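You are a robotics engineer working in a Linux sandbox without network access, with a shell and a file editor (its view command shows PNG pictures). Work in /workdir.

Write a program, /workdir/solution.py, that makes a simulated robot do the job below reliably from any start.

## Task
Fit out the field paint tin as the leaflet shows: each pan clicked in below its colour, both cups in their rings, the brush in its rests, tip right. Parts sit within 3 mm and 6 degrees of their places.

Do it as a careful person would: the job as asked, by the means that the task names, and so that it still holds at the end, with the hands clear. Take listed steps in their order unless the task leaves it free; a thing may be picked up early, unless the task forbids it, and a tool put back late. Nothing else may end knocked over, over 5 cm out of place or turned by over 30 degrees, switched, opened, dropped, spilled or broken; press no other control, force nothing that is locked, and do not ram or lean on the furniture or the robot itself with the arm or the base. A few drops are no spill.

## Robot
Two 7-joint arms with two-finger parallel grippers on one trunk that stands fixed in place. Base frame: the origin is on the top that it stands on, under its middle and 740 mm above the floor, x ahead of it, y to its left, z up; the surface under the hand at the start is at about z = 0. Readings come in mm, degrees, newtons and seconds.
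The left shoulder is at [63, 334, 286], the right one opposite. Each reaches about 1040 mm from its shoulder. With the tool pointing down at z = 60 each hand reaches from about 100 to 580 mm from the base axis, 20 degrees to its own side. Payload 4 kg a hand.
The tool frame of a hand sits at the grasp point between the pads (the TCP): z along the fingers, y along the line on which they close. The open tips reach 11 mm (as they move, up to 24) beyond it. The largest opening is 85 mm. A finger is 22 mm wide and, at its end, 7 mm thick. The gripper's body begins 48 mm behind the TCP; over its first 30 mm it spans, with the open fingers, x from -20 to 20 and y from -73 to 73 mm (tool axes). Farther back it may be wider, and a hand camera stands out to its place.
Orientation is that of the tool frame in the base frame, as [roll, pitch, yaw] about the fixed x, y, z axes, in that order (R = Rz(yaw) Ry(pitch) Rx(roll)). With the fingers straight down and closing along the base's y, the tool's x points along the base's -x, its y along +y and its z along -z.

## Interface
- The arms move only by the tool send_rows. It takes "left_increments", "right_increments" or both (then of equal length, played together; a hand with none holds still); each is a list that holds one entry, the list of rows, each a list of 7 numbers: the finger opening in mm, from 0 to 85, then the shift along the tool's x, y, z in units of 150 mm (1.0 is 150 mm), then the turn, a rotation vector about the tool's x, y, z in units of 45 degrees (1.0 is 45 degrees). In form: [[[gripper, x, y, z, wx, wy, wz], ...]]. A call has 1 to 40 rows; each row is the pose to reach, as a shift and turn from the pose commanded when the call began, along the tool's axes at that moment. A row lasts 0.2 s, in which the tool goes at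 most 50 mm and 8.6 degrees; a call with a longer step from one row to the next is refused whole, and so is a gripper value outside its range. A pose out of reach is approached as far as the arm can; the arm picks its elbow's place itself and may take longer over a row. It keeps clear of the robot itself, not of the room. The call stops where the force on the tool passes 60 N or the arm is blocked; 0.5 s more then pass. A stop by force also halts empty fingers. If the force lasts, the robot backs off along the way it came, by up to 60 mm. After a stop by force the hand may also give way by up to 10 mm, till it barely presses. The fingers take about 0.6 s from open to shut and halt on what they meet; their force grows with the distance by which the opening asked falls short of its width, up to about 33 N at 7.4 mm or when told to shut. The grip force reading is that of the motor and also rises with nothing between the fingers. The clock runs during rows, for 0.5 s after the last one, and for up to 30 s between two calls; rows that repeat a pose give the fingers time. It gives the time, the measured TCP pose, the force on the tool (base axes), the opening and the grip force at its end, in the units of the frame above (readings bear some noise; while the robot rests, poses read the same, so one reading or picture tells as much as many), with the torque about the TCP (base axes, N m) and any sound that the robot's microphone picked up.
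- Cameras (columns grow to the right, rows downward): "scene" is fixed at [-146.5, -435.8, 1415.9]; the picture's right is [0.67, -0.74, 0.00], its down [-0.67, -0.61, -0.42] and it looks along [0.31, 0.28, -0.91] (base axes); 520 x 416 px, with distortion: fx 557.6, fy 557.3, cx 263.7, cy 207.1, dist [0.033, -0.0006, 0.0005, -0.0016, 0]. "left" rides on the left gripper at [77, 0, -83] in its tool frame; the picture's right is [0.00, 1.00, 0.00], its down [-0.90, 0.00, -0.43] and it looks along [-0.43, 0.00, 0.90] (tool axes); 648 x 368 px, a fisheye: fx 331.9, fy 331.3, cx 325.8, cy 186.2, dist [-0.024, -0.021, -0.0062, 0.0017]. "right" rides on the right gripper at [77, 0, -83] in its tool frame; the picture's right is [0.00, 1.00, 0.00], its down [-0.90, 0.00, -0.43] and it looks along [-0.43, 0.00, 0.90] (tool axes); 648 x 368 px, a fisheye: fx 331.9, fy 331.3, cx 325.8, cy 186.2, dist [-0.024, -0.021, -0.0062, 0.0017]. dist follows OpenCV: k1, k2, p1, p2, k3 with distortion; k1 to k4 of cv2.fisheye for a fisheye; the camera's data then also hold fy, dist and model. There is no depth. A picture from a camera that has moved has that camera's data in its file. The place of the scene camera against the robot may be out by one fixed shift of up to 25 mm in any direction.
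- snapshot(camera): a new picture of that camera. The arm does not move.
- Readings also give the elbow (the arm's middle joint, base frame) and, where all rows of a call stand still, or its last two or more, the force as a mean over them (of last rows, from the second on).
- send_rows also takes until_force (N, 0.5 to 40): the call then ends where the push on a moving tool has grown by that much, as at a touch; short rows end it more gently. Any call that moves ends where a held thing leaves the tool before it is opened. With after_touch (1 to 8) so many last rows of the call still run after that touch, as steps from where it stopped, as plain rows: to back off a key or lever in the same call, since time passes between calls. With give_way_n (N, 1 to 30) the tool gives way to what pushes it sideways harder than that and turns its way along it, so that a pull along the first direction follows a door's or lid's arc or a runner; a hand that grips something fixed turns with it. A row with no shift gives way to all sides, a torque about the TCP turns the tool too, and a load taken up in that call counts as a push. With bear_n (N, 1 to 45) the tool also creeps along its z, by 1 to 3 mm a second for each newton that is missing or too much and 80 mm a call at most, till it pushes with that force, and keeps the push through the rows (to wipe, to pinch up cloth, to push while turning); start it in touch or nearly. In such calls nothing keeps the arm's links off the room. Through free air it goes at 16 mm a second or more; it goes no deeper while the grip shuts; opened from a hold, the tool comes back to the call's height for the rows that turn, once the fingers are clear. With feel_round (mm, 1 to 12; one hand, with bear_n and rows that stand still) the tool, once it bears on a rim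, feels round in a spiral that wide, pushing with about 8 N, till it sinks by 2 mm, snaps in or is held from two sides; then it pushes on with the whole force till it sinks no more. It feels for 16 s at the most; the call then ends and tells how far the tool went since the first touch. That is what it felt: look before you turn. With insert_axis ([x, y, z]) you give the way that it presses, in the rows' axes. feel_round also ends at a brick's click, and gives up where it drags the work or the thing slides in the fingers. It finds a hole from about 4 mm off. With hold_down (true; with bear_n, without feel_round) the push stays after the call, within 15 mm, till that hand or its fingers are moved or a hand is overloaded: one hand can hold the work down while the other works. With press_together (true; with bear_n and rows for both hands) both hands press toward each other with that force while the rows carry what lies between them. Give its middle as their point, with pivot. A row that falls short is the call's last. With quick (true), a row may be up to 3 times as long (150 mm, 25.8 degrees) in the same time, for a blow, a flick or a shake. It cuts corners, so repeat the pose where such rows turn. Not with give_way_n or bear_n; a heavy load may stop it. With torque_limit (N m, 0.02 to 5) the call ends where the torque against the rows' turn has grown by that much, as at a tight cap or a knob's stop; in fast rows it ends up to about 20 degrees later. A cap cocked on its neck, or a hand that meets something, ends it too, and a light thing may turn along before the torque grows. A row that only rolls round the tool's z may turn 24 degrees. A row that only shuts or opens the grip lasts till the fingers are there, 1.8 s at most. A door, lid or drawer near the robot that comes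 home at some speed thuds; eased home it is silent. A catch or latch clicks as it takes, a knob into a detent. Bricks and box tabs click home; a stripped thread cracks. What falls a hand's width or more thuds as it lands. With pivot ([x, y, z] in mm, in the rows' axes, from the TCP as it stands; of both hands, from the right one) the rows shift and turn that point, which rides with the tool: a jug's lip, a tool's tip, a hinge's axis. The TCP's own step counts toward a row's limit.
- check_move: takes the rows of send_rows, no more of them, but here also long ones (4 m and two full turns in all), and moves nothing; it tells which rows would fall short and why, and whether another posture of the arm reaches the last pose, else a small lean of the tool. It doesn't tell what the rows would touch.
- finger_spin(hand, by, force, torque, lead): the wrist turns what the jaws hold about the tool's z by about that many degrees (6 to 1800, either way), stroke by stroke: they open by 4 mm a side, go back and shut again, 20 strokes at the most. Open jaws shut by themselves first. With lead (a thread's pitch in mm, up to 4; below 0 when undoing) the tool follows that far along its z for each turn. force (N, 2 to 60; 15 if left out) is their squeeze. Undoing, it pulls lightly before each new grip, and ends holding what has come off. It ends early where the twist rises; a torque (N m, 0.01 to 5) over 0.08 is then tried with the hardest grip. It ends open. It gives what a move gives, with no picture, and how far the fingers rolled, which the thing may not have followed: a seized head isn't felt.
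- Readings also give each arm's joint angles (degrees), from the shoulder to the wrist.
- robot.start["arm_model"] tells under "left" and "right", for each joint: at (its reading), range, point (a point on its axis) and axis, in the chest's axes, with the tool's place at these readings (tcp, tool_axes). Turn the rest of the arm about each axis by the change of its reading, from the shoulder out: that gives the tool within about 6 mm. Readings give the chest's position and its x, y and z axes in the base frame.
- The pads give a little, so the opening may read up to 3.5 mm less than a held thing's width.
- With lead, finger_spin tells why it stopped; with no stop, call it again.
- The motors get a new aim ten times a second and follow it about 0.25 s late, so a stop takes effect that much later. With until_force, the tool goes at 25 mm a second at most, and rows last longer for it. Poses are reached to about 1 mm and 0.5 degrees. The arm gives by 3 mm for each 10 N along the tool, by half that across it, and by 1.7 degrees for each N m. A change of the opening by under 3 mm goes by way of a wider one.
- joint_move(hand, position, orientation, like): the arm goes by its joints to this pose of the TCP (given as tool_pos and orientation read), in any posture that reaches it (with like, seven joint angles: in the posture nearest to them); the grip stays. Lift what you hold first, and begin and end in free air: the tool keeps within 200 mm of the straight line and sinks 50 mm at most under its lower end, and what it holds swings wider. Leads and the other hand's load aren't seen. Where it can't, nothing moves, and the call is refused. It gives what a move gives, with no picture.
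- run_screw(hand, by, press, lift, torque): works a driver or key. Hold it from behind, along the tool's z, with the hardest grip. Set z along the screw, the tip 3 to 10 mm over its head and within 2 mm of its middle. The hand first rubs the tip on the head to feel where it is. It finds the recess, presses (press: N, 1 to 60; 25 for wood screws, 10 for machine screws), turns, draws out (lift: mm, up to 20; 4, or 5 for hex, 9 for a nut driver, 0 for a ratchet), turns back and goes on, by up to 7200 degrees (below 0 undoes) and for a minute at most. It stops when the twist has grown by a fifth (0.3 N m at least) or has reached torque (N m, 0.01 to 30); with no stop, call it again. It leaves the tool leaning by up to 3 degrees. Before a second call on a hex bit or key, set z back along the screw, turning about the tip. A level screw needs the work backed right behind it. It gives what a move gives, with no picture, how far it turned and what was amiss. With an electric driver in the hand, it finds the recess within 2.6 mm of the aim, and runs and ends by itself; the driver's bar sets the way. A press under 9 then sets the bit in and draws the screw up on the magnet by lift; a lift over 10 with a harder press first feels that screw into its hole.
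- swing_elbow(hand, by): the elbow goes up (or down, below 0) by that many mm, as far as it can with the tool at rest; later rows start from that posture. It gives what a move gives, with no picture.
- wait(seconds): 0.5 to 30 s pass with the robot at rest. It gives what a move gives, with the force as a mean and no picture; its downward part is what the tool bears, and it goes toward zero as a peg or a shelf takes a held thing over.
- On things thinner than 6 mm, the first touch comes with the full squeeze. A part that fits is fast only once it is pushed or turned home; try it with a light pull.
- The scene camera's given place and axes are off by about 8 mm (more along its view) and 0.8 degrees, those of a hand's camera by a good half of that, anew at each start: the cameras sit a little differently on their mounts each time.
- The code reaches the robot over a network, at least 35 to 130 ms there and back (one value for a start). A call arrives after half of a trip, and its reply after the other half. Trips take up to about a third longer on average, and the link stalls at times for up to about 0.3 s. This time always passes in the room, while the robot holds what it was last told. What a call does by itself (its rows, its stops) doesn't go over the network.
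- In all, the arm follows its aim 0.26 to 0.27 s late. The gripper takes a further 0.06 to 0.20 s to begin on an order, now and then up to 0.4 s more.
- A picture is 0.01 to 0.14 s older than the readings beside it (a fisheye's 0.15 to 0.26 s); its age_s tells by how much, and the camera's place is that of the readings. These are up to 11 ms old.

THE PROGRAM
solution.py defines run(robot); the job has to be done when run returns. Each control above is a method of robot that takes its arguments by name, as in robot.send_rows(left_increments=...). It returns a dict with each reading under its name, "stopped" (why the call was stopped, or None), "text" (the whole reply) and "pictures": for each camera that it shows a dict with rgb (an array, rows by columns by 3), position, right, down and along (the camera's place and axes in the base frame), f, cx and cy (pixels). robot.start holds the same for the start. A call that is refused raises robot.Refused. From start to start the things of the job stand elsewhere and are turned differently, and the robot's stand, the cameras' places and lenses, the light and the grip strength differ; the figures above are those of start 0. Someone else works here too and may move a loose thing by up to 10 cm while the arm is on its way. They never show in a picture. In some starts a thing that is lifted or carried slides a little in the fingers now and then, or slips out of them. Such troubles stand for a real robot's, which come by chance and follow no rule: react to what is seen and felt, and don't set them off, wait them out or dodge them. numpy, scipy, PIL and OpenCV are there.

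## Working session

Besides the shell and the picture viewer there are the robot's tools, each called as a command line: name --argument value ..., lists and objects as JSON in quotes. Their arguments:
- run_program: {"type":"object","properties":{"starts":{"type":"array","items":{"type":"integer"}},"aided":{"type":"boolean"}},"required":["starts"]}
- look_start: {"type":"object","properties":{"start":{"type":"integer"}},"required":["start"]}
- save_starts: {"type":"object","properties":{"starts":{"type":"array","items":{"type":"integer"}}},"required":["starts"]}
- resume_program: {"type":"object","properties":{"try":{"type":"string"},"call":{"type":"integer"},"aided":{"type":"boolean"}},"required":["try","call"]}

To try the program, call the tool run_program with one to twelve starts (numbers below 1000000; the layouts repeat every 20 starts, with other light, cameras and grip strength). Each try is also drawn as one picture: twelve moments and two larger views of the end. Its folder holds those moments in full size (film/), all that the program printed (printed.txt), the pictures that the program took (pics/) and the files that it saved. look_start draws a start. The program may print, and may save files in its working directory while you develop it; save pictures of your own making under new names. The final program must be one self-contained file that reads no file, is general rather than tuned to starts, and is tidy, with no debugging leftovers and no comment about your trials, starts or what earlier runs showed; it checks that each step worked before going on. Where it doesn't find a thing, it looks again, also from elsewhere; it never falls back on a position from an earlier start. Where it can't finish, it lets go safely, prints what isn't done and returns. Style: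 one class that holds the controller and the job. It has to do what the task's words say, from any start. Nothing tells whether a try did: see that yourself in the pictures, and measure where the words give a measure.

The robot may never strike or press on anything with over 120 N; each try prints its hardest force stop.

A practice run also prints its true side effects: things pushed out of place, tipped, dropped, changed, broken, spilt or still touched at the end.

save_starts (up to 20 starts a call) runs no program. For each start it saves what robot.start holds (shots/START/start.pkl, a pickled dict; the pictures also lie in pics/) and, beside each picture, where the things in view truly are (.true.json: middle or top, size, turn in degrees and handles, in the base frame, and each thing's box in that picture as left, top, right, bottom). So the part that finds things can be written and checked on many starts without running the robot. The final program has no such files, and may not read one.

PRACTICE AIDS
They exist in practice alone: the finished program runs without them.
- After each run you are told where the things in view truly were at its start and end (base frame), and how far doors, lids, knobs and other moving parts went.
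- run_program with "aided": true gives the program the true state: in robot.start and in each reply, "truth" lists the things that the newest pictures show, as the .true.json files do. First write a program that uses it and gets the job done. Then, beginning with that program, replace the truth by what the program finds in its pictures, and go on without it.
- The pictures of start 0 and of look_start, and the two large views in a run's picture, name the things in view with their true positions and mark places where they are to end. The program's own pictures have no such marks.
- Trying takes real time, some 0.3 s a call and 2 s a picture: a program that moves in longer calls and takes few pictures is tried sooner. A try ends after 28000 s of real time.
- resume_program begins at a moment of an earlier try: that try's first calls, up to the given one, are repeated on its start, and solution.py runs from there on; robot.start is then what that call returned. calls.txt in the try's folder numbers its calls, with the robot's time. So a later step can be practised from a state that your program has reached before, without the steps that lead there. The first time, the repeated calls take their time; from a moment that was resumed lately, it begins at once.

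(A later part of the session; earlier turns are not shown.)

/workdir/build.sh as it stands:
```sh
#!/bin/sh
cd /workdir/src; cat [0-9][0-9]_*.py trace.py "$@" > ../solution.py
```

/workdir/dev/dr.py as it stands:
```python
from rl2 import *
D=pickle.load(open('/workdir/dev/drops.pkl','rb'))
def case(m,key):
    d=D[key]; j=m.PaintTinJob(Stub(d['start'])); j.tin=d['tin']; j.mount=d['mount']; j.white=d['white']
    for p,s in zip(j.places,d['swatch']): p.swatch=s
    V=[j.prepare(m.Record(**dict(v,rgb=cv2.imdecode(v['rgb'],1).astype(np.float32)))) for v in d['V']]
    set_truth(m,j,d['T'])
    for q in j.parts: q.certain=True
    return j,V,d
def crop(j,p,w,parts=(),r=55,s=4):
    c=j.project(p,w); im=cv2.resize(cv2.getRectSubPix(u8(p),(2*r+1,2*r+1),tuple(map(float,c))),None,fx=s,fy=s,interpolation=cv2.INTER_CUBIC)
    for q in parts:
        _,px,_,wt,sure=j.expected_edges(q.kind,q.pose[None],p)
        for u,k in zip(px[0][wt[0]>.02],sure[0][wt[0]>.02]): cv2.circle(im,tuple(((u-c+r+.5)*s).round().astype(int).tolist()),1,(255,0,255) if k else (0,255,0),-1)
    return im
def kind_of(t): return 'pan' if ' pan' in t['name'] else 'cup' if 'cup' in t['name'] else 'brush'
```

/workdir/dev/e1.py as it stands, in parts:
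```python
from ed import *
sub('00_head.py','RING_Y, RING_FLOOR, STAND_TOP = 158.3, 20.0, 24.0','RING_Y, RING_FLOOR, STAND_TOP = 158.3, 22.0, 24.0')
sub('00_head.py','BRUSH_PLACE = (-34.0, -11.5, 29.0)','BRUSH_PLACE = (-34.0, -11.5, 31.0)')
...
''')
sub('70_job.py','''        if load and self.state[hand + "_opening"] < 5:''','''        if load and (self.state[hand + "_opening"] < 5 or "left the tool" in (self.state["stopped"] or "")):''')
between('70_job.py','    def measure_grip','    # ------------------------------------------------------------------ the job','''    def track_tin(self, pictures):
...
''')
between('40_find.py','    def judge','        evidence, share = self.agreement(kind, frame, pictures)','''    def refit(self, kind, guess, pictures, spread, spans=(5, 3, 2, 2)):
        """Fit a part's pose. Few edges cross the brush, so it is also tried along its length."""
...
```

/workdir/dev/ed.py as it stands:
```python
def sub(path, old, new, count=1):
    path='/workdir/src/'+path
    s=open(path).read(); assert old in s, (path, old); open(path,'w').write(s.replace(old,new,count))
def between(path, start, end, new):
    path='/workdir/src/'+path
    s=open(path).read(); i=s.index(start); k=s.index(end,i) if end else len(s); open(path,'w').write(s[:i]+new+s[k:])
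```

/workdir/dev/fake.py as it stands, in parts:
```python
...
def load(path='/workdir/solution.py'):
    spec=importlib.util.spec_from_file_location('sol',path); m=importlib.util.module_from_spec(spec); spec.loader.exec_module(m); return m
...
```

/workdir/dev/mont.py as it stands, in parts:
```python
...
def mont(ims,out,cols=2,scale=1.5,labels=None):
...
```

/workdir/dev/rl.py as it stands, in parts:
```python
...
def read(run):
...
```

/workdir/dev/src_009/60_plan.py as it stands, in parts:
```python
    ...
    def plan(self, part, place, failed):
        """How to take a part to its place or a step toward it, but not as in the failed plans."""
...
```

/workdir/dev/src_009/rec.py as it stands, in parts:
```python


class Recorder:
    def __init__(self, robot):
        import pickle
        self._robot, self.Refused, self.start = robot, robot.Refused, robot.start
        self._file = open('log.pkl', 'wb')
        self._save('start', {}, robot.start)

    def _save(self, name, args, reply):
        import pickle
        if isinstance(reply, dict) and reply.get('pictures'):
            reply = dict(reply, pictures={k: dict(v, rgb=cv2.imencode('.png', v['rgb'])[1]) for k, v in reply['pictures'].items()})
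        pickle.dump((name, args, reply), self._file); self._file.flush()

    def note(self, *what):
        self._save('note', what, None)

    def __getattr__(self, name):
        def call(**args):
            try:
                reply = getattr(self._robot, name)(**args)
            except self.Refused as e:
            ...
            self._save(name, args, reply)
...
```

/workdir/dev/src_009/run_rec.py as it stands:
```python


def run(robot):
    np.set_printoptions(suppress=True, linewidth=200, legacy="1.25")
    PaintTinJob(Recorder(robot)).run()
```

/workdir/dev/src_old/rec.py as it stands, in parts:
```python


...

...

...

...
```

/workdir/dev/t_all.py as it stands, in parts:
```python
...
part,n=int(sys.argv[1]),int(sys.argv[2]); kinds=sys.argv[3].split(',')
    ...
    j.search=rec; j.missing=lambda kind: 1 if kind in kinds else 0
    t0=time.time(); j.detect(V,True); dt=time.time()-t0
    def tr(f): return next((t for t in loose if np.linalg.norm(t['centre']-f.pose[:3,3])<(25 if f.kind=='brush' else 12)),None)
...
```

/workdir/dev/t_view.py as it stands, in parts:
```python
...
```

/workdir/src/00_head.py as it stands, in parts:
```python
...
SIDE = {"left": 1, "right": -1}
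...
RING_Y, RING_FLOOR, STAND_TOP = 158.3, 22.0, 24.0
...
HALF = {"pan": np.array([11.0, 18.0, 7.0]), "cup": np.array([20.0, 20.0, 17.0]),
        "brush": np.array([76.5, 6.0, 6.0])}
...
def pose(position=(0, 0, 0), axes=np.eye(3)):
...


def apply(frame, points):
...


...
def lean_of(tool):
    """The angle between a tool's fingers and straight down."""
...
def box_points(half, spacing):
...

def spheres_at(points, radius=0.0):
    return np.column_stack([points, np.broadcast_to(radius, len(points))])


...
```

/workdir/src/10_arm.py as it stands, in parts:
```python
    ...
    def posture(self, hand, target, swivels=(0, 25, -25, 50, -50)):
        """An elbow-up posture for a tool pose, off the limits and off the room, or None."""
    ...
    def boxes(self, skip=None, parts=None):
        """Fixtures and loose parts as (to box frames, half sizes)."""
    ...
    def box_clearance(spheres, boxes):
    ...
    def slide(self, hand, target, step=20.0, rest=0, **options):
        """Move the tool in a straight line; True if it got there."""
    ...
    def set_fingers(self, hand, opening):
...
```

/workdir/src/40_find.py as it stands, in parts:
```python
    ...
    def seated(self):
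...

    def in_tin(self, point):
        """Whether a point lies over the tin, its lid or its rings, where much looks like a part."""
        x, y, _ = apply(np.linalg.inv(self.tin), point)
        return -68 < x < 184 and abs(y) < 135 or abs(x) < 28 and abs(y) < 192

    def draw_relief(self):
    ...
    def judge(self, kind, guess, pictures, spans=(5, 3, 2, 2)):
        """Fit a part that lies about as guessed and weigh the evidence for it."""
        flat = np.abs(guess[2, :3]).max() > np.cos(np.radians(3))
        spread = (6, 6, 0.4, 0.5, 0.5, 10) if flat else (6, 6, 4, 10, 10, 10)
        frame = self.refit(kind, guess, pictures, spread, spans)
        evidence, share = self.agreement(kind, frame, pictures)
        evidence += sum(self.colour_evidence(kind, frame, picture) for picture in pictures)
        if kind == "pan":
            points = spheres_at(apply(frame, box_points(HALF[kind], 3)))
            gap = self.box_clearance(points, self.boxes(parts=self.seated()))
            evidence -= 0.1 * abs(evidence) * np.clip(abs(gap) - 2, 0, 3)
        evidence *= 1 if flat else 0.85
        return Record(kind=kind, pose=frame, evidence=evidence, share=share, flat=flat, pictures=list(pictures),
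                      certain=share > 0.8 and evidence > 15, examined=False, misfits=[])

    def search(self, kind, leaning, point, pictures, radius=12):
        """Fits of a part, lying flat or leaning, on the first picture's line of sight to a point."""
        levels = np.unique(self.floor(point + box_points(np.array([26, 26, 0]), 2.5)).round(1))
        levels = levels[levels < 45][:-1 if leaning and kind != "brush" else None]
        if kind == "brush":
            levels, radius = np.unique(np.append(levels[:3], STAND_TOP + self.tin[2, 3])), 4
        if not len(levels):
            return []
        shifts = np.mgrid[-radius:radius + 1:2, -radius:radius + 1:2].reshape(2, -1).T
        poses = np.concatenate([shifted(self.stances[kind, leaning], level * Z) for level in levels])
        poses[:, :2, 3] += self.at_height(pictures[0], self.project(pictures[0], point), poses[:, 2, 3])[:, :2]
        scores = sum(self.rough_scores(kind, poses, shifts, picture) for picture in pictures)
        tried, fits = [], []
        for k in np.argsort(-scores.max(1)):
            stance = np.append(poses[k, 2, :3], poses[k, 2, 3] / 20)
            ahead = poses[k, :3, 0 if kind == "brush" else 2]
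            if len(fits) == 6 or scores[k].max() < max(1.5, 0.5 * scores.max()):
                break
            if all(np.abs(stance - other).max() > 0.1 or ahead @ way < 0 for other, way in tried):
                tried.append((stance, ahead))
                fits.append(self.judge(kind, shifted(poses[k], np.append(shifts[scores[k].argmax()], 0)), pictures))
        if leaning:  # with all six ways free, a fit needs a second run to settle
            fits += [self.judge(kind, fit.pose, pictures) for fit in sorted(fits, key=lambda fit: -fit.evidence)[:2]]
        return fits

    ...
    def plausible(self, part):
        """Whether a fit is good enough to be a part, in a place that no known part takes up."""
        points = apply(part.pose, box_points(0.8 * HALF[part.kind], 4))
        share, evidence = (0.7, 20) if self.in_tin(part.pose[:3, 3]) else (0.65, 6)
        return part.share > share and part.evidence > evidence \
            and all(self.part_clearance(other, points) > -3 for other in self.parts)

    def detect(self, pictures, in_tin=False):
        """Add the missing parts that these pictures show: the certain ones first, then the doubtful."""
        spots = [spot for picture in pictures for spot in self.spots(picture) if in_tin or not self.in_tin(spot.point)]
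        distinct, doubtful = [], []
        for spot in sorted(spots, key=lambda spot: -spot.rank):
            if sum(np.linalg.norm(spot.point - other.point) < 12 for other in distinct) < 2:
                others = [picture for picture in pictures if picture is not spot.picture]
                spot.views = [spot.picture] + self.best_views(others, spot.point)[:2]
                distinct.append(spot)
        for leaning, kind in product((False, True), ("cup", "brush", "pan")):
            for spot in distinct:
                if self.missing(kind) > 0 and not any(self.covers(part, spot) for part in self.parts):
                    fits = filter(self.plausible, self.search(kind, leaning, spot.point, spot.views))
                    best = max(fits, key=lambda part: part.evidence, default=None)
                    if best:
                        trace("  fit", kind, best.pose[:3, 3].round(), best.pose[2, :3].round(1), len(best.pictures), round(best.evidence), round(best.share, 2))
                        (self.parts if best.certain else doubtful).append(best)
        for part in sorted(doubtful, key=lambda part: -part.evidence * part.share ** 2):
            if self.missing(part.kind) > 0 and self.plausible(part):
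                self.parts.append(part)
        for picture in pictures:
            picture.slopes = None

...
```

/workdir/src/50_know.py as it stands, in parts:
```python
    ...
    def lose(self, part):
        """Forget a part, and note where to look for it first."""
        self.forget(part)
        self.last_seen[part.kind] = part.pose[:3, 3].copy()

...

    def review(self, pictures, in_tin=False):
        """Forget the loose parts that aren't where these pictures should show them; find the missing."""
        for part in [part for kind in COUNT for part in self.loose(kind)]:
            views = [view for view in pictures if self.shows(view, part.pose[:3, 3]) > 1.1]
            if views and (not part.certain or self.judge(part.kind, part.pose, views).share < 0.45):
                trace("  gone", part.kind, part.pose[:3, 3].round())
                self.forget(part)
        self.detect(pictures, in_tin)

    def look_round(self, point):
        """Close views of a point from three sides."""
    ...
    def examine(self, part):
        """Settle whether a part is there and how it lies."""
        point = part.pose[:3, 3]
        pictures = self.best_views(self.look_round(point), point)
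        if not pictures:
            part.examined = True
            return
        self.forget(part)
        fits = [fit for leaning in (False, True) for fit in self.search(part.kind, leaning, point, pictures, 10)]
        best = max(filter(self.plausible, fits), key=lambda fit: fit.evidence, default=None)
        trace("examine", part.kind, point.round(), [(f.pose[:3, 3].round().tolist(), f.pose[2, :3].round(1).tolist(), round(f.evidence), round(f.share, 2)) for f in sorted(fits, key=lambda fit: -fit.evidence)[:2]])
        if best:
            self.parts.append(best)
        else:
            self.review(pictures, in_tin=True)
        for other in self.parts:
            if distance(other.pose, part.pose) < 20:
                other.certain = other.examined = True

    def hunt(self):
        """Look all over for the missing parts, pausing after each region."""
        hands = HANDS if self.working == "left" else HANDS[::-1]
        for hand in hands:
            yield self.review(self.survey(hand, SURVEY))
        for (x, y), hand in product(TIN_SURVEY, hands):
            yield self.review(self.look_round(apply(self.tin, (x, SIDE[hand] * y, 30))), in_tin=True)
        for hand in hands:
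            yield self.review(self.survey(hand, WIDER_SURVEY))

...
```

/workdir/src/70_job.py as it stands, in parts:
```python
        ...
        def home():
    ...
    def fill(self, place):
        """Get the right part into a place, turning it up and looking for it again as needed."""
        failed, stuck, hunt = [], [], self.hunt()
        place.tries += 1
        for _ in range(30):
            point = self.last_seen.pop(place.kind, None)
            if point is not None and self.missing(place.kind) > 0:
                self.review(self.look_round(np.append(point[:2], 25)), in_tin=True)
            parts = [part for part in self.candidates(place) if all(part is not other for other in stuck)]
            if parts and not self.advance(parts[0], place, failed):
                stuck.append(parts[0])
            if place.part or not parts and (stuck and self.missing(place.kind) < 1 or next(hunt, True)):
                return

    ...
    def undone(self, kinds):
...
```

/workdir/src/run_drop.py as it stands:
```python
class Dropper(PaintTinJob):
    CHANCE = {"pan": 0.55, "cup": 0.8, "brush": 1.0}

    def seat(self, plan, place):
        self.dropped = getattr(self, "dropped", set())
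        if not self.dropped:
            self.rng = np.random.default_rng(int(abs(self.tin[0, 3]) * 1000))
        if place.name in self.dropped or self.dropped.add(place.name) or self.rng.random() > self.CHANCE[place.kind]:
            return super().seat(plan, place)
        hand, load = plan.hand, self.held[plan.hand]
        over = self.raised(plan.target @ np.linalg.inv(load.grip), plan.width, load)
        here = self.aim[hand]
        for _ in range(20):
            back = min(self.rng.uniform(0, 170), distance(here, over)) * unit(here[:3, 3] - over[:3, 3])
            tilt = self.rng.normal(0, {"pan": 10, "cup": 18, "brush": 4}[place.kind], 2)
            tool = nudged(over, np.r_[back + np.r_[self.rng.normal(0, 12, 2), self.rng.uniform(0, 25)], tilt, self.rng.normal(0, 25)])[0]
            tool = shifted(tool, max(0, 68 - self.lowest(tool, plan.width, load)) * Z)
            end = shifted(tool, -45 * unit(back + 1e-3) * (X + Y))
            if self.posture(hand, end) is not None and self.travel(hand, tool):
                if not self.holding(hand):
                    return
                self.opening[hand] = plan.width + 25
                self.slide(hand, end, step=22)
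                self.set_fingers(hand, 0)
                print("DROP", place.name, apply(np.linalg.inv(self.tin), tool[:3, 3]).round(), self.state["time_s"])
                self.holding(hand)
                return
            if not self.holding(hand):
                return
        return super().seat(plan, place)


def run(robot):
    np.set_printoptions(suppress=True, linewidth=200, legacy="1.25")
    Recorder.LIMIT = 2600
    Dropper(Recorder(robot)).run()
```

```bash
cd /workdir/dev; cat > /tmp/e.py <<'EOF'
import sys; sys.path.insert(0,'/workdir/dev')
from ed import *
sub('40_find.py','''        if kind == "pan":
            points = spheres_at(apply(frame, box_points(HALF[kind], 3)))
            gap = self.box_clearance(points, self.boxes(parts=self.seated()))
''','''        if kind != "brush":  # a part neither floats nor sinks into what it rests on
            gap = self.box_clearance(spheres_at(apply(frame, body_points(kind, 3))), self.boxes(parts=self.seated()))
''')
sub('00_head.py','''def spheres_at(''','''def body_points(kind, spacing):
    points = box_points(HALF[kind], spacing)
    if kind == "cup":
        points[:, :2] /= np.maximum(1, np.hypot(*points.T[:2]) / HALF[kind][0])[:, None]
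    return points


def spheres_at(''')
sub('40_find.py','def search(self, kind, leaning, point, pictures, radius=12):','def search(self, kind, leaning, point, pictures):')
sub('40_find.py','''            levels, radius = np.unique(np.append(levels[:3], STAND_TOP + self.tin[2, 3])), 4
''','''            levels = np.unique(np.append(levels[:3], STAND_TOP + self.tin[2, 3]))
''')
sub('40_find.py','''        shifts = np.mgrid''','''        radius = {"pan": 12, "cup": 20, "brush": 4}[kind]
        shifts = np.mgrid''')
sub('50_know.py','point, pictures, 10)]','point, pictures)]')
sub('40_find.py','''    def in_tin(self, point):''','''    def in_tin(self, point, margin=0):''')
sub('40_find.py','''        return -68 < x < 184 and abs(y) < 135 or abs(x) < 28 and abs(y) < 192
''','''        return abs(x - 58) < 126 + margin and abs(y) < 135 + margin or abs(x) < 28 + margin and abs(y) < 192 + margin
''')
sub('40_find.py','''(0.7, 20) if self.in_tin(part.pose[:3, 3]) else (0.65, 6)''','''(0.55, 16) if self.in_tin(part.pose[:3, 3], 8) else (0.65, 6)''')
between('40_find.py','    def detect(','        distinct, doubtful','''    def detect(self, pictures, around=None):
        """Add the missing parts that these pictures show: the certain ones first, then the doubtful.

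        The tin is searched only around a point that is seen from several sides.
        """
        spots = [spot for picture in pictures for spot in self.spots(picture)
                 if (not self.in_tin(spot.point) if around is None else np.linalg.norm(spot.point - around) < 120)]
''')
sub('40_find.py','''        for leaning, kind in product((False, True)''','''        if around is not None:
            distinct.sort(key=lambda spot: np.linalg.norm(spot.point - around))
        for leaning, kind in product((False, True)''')
sub('40_find.py','certain=share > 0.8 and evidence > 15','certain=share > 0.8 and evidence > 15 or evidence > 35')
sub('50_know.py','def review(self, pictures, in_tin=False):','def review(self, pictures, around=None):')
sub('50_know.py','self.detect(pictures, in_tin)','self.detect(pictures, around)')
sub('50_know.py','self.review(pictures, in_tin=True)','self.review(pictures, point)')
sub('50_know.py','''            yield self.review(self.look_round(apply(self.tin, (x, SIDE[hand] * y, 30))), in_tin=True)
''','''            point = apply(self.tin, (x, SIDE[hand] * y, 30))
            yield self.review(self.look_round(point), point)
''')
sub('70_job.py','self.review(self.look_round(np.append(point[:2], 25)), in_tin=True)','self.review(self.look_round(point), point)')
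sub('50_know.py','part.pose[:3, 3].copy()','np.append(part.pose[:2, 3], 25)')
EOF
python /tmp/e.py; cd ..; ./build.sh rec.py run_rec.py; cd dev; sed -i 's/j.detect(V,True)/j.detect(V,d["x"])/' t_all.py; sed -i 's/,V,10)/,V)/' t_view.py
(timeout 570 python t_all.py 0 2 pan,cup > /tmp/a0.txt 2>&1 &) ; timeout 570 python t_all.py 1 2 pan,cup > /tmp/a1.txt 2>&1; sleep 3; sort -k1,1n -k2,2n /tmp/a0.txt /tmp/a1.txt
```

```text
112 67 3s TRUE yellow t0: pan [45, 356, 24] t0 ev 77 sh 0.94 err 0.6 | ghost pan [-26, 375, 12] t84 ev 1 sh 0.50 
112 91 31s TRUE brown  t0: pan [25, 220, 25] t0 ev 77 sh 0.91 err 1.0 | ghost cup [-6, 148, 51] t176 ev 9 sh 0.61 
112 102 5s TRUE yellow t180: pan [12, 281, 24] t179 ev 21 sh 0.72 err 1.2 | ghost cup [-3, 168, 40] t166 ev 4 sh 0.54 
112 197 52s TRUE red pa t56: pan [-10, 164, 38] t56 ev 37 sh 0.79 err 0.5 | ghost pan [54, 19, 34] t90 ev 12 sh 0.69 
112 206 27s | ghost pan [122, 134, 39] t103 ev 9 sh 0.61 
112 243 54s | ghost pan [45, 102, 29] t179 ev 17 sh 0.65 ACCEPTED
112 253 49s | ghost pan [54, -70, 45] t89 ev 6 sh 0.55 
112 275 41s | ghost pan [58, 5, 41] t84 ev 8 sh 0.67 
112 383 47s TRUE pink p t141: pan [40, 96, 41] t140 ev 29 sh 0.88 err 0.8 | ghost pan [53, 15, 45] t90 ev 10 sh 0.66 
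112 528 24s TRUE blue p t0: pan [120, 156, 25] t0 ev 82 sh 0.95 err 0.9 | ghost pan [175, 110, 41] t106 ev 7 sh 0.56 
117 71 34s TRUE yellow t90: pan [7, 218, 29] t89 ev 30 sh 0.89 err 0.7 | ghost pan [54, 113, 45] t90 ev 14 sh 0.72 
117 82 21s TRUE yellow t90: pan [7, 218, 29] t89 ev 39 sh 0.84 err 0.9 | ghost pan [21, 111, 25] t179 ev 7 sh 0.64 
117 193 39s TRUE pink p t0: pan [50, 156, 25] t0 ev 83 sh 0.98 err 0.8 | ghost pan [57, 34, 35] t95 ev 11 sh 0.70 
117 249 50s TRUE purple t0: pan [-2, -81, 33] t0 ev 78 sh 0.87 err 0.6 | ghost cup [-6, -147, 35] t0 ev 8 sh 0.62 
117 287 40s TRUE blue p t90: pan [86, 85, 39] t89 ev 27 sh 0.79 err 1.7 | ghost pan [52, 7, 37] t100 ev 9 sh 0.67 
117 296 36s TRUE blue p t90: pan [86, 85, 40] t90 ev 43 sh 0.90 err 1.7 | ghost cup [9, 141, 43] t0 ev 13 sh 0.79 
117 357 44s TRUE teal p t18: pan [-39, 79, 34] t18 ev 53 sh 0.79 err 1.2 | ghost pan [45, 85, 46] t98 ev 11 sh 0.69 
117 366 47s TRUE teal p t18: pan [-39, 80, 34] t18 ev 58 sh 0.84 err 1.4 | ghost pan [45, 64, 45] t90 ev 12 sh 0.69 
117 422 41s TRUE green  t180: pan [29, -112, 32] t178 ev 30 sh 0.81 err 2.0 | ghost cup [-8, -149, 35] t0 ev 14 sh 0.65 
117 431 39s TRUE green  t180: pan [29, -112, 31] t177 ev 34 sh 0.82 err 2.4 | ghost pan [20, -228, 33] t102 ev 12 sh 0.58 
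117 455 37s TRUE green  t180: pan [31, -114, 32] t179 ev 34 sh 0.81 err 1.5 | ghost pan [12, -75, 34] t156 ev 10 sh 0.62 
117 464 41s TRUE green  t180: pan [30, -114, 32] t179 ev 33 sh 0.82 err 1.8 | ghost pan [61, -46, 43] t104 ev 12 sh 0.66 ACCEPTED
117 580 33s TRUE water  t0: cup [18, 166, 47] t0 ev 78 sh 0.94 err 1.2 | ghost pan [43, 110, 29] t179 ev 14 sh 0.63 
117 623 27s TRUE water  t171: MISSED cup [56, -156, 37] t166 ev 15 sh 0.63 | ghost pan [56, -91, 37] t90 ev 8 sh 0.64 
117 659 46s | ghost pan [-50, -21, 37] t78 ev 7 sh 0.54 
117 669 46s TRUE water  t0: cup [2, 160, 38] t0 ev 39 sh 0.81 err 1.3 | ghost pan [46, 44, 33] t136 ev 11 sh 0.59 
117 679 35s | ghost pan [56, -37, 42] t164 ev 10 sh 0.57 
117 690 43s | ghost pan [63, 54, 37] t71 ev 11 sh 0.67 
117 719 42s TRUE water  t171: cup [56, -155, 38] t166 ev 25 sh 0.78 err 1.6 | ghost pan [46, -74, 42] t138 ev 8 sh 0.49 
117 749 5s TRUE water  t91: cup [120, -313, 37] t90 ev 40 sh 0.86 err 1.4 | ghost pan [62, -232, 35] t90 ev 3 sh 0.49 
117 761 30s | ghost pan [54, -111, 45] t90 ev 10 sh 0.57 
```

```bash
cd /workdir/dev; python - <<'EOF'
from ed import *
sub('40_find.py','(0.55, 16) if','(0.55, 18) if')
EOF
cd ..; ./build.sh rec.py run_rec.py; cd dev; cat > t_dplan.py <<'EOF'
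from dr import *
import time
from fake import Fake
m=load()
for a in sys.argv[1:]:
    r,c=a.split(':'); key=[k for k in D if k[0].endswith(r) and k[1]==int(c)][0]
    j,V,d=case(m,key); t=d['near'][0]; w=np.array(t['centre'],float); kind=kind_of(t)
    f=max([f for l in (False,True) for f in j.search(kind,l,w,V)],key=lambda f:f.evidence); j.parts.append(f)
    for h in m.HANDS:
        j.aim[h]=j.home(h); q=j.posture(h,j.aim[h]); j.state[h+'_joint angles']=list(q); j.waiting[h]=q
    place=j.undone([kind])[0]; t0=time.time(); p=j.plan(f,place,[])
    print(a,t['name'],t['tilt'],'%.0fs'%(time.time()-t0),'NO PLAN' if p is None else (p.hand,p.turns,'lean %d'%m.lean_of(p.tool),'w %d open %d'%(p.width,p.opening),'cost %d'%p.rank,'margin %.1f'%p.margin))
EOF
python t_dplan.py 112:197 112:383 117:719 117:749 112:616
```

```text
112:197 red paint pan 56 0s ('left', 0, 'lean 16', 'w 36 open 50', 'cost 57', 'margin 2.5')
112:383 pink paint pan 141 1s ('left', 1, 'lean 9', 'w 22 open 36', 'cost 56', 'margin 2.5')
117:719 water cup 171 0s ('right', 1, 'lean 33', 'w 40 open 47', 'cost 62', 'margin 2.5')
117:749 water cup 91 1s ('right', 0, 'lean 30', 'w 40 open 54', 'cost 68', 'margin 2.5')
112:616 teal paint pan 59 1s ('left', 0, 'lean 44', 'w 36 open 50', 'cost 41', 'margin 2.5')
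```

```bash
cd /workdir; python - <<'EOF'
s=open('src/run_drop.py').read()
s=s.replace('''    CHANCE = {"pan": 0.55, "cup": 0.8, "brush": 1.0}
''','''    DROPS = {"brush": 7, "left cup": 0, "right cup": 0}

    def fit_out(self):
        self.rng = np.random.default_rng(int(abs(self.tin[0, 3]) * 1000))
        for place in self.places:
            place.drops = self.DROPS.get(place.name, 0)
            place.tries = 0 if place.name in self.DROPS else 99
        super().fit_out()
''')
i=s.index('        self.dropped = getattr'); k=s.index('        hand, load = plan.hand')
s=s[:i]+'''        if place.drops == 0:
            return super().seat(plan, place)
        place.drops -= 1
'''+s[k:]
s=s.replace('LIMIT = 2600','LIMIT = 1400')
s=s.replace('''                self.slide(hand, end, step=22)
                self.set_fingers(hand, 0)
''','''                self.slide(hand, end, step=16)
                self.set_fingers(hand, 0)
''').replace('-45 * unit','-32 * unit')
open('src/run_drop.py','w').write(s)
EOF
./build.sh rec.py run_drop.py
```

```text
(no output)
```

run_program --starts '[103]' --aided true

```text
start 103: the program ran to its end; ended at 593 s after 213 calls; force stops 0; side effects: none; picture: runs/012_start103/film.png
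truly, at the start (base frame, mm): water cup middle [477.0, 68.0, 35.0], turned 69.0 degrees; water cup middle [460.0, -400.0, 35.0], turned -90.0 degrees; pocket brush middle [349.0, -355.0, 30.0], turned -90.0 degrees; yellow paint pan middle [320.0, 180.0, 25.0], turned -83.0 degrees; orange paint pan middle [252.0, -502.0, 25.0], turned -123.0 degrees; red paint pan middle [191.0, 184.0, 25.0], turned 39.0 degrees; pink paint pan middle [390.0, 180.0, 25.0], turned -98.0 degrees; purple paint pan middle [380.0, -430.0, 25.0], turned -86.0 degrees; blue paint pan middle [380.0, 110.0, 25.0], turned -90.0 degrees; teal paint pan middle [190.0, 65.0, 25.0], turned -167.0 degrees; green paint pan middle [310.0, -430.0, 25.0], turned -82.0 degrees; brown paint pan middle [310.0, 110.0, 25.0], turned -93.0 degrees; paint tin leaflet middle [629.0, 205.0, 133.0], turned -90.0 degrees; field paint tin lid middle [423.0, -130.0, 28.0], turned to -0.0 degrees (shut 180.0, open 0.0); field paint tin middle [305.0, -130.0, 26.0], turned -90.0 degrees; drawing board middle [345.0, -130.0, 15.0], turned -90.0 degrees
truly, at the end (base frame, mm): water cup middle [304.0, 29.0, 39.0], turned 69.0 degrees; water cup middle [307.0, -290.0, 39.0], turned -79.0 degrees; pocket brush middle [314.0, -239.0, 36.0], turned -155.0 degrees; yellow paint pan middle [320.0, 180.0, 25.0], turned -83.0 degrees; orange paint pan middle [252.0, -502.0, 25.0], turned -123.0 degrees; red paint pan middle [191.0, 184.0, 25.0], turned 39.0 degrees; pink paint pan middle [390.0, 180.0, 25.0], turned -98.0 degrees; purple paint pan middle [380.0, -430.0, 25.0], turned -86.0 degrees; blue paint pan middle [380.0, 110.0, 25.0], turned -90.0 degrees; teal paint pan middle [190.0, 65.0, 25.0], turned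 -167.0 degrees; green paint pan middle [310.0, -430.0, 25.0], turned -82.0 degrees; brown paint pan middle [310.0, 110.0, 25.0], turned -93.0 degrees; paint tin leaflet middle [629.0, 205.0, 133.0], turned -90.0 degrees; blue painting shirt middle [633.0, -601.0, 38.0]; washing basket middle [627.0, -590.0, 30.0], turned -90.0 degrees
truly, parts that move: field paint tin lid turns from 180 (shut) to 0 (open) degrees: -0 at the start, -0 to -0 on the way, -0 at the end
False
inspect ('left cup', 0.95, [0.2, -0.2, -0.2]) ('right cup', 0.96, [1.6, -0.9, -0.5]) [('right cup', 0.96, [1.6, -0.9, -0.5])]
plan brush 226.5 right None [ 348. -354.   30.] [-0.  0.  1.] lean 0 cost -5
  confirm [ 0.5 -0.1 -0.1] 0.5 20 0.73
DROP brush [  16. -103.   94.] 258.5
A brush slipped out of the right hand.
  fit brush [ 302. -182.   33.] [-0.  0.  1.] 3 55 0.72
plan brush 287.4 right None [ 302. -182.   33.] [-0.  0.  1.] lean 1 cost -1
  confirm [ 0.  -0.1  0. ] 0.8 22 0.76
DROP brush [  3. -67. 116.] 318.3
A brush slipped out of the right hand.
  fit brush [ 314. -171.   32.] [-0.  0.  1.] 3 65 0.75
plan brush 339.1 right None [ 314. -171.   32.] [-0.  0.  1.] lean 0 cost 1
  confirm [0.3 0.5 0. ] 0.2 28 0.86
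DROP brush [-10. -74. 117.] 378.8
A brush slipped out of the right hand.
  fit brush [ 292. -219.   33.] [0. 0. 1.] 3 61 0.71
plan brush 399.7 right None [ 292. -219.   33.] [0. 0. 1.] lean 1 cost -5
  confirm [0.1 0.1 0.3] 0.2 24 0.75
DROP brush [ -4. -93.  99.] 436.5
A brush slipped out of the right hand.
  fit brush [ 364. -152.   27.] [-0.  0.  1.] 3 22 0.67
  fit brush [ 364. -160.   27.] [-0.  0.  1.] 3 25 0.67
  fit brush [ 364. -170.   27.] [-0.  0.  1.] 3 22 0.64
  fit brush [ 364. -170.   27.] [-0.  0.  1.] 3 21 0.63
  fit brush [ 363. -222.   24.] [ 0. -0.  1.] 3 19 0.62
  fit brush [ 363. -176.   24.] [0. 0. 1.] 3 22 0.81
examine brush [ 363. -176.   24.] [([363.0, -160.0, 25.0], [0.1, -0.0, 1.0], 5, 0.48), ([363.0, -160.0, 26.0], [0.1, -0.0, 1.0], 4, 0.46)]
  fit brush [ 362. -169.   24.] [-0.  0.  1.] 3 20 0.89
no plan brush [[  -0.01   -1.     -0.    362.43]
 [   1.     -0.01    0.   -168.54]
 [  -0.      0.      1.     24.28]
 [   0.      0.      0.      1.  ]]
inspect ('left cup', 0.96, [0.5, -0.1, -0.4]) ('right cup', 0.97, [1.5, -1.0, -0.6]) [('right cup', 0.97, [1.5, -1.0, -0.6])]
no plan brush [[  -0.01   -1.     -0.    362.43]
 [   1.     -0.01    0.   -168.54]
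 [  -0.      0.      1.     24.28]
 [   0.      0.      0.      1.  ]]
inspect ('left cup', 0.96, [0.4, 0.1, -0.4]) ('right cup', 0.96, [1.2, -1.3, -0.6]) [('right cup', 0.96, [1.2, -1.3, -0.6])]
no plan brush [[  -0.01   -1.     -0.    362.43]
 [   1.     -0.01    0.   -168.54]
 [  -0.      0.      1.     24.28]
 [   0.      0.      0.      1.  ]]
inspect ('left cup', 0.95, [0.6, -0.1, -0.2]) ('right cup', 0.95, [1.4, -1.1, -0.4]) [('right cup', 0.95, [1.4, -1.1, -0.4])]
Not in place: pan 1, pan 2, pan 3, pan 4, pan 5, pan 6, pan 7, pan 8, pan 9, brush.
```

```bash
cd /workdir/dev; python moves.py ../runs/012_start103 | cut -c1-200; sed -n '14,22p' ../runs/012_start103/printed.txt | cut -c1-200; python t_drop.py 012_start103; python - <<'EOF'
from dr import *
m=load(); ims=[];lab=[]
keys=[k for k in D if '103' in k[0]]
for key in keys[-3:]:
    j,V,d=case(m,key); ims+=[u8(p) for p in V]; lab+=[str(key[1])]*3
mont(ims,'/workdir/view/a.png',3,1.0,lab)
EOF
```

```text
== ../runs/012_start103
   71 -> 72 joint_move 178.6 water cup1 [ 460. -400.   35.] -> [ 435. -453.   35.] tilt 0 0 FREE hands [718, 64]
   87 send_rows 207.7 [] stopped in row 2 (right hand): it sank and bears again, or is held from two sides; the com
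   106 -> 107 send_rows 257.1 pocket brush [ 326. -252.   75.] -> [ 316. -221.   35.] tilt 90 88 was held hands [561, 56]
   128 -> 129 send_rows 316.9 pocket brush [ 315. -174.   96.] -> [ 314. -171.   33.] tilt 88 90 was held hands [481, 29]
   150 -> 151 send_rows 377.0 pocket brush [ 281. -218.   98.] -> [ 293. -219.   35.] tilt 88 88 was held hands [528, 46]
   172 -> 173 send_rows 435.1 pocket brush [ 306. -242.   81.] -> [ 313. -239.   36.] tilt 85 84 was held hands [551, 56]
  fit pan [309. 110.  25.] [-0.  0.  1.] 3 54 0.98
plan left cup 115.7 left None [476.  68.  35.] [ 0. -0.  1.] lean 0 cost 2
  confirm [ 0.2 -0.2  0.1] 0.6 23 0.84
  press [-0.4 -0.   0.2] False
plan right cup 155.9 right None [ 459. -399.   35.] [0. 0. 1.] lean 0 cost 2
  confirm [-0.2 -0.5 -0. ] 0.0 -23 0.0
  fit cup [ 435. -453.   35.] [-0. -0.  1.] 1 29 0.86
plan right cup 179.5 right None [ 435. -453.   35.] [-0. -0.  1.] lean 0 cost 2
  confirm [-0.1 -0.2 -0. ] 0.3 28 0.89
012_start103 113 [ 317. -220.   23.] [('pocket brush', [316.0, -221.0, 35.0], 88)]
012_start103 135 [ 287. -185.   23.] [('pocket brush', [315.0, -171.0, 33.0], 90)]
012_start103 157 [ 264. -190.   23.] [('pocket brush', [293.0, -219.0, 35.0], 88)]
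012_start103 179 [ 293. -211.   23.] [('pocket brush', [314.0, -239.0, 36.0], 84)]
012_start103 188 [ 363. -175.   22.] []
012_start103 197 [ 314. -131.   28.] []
```

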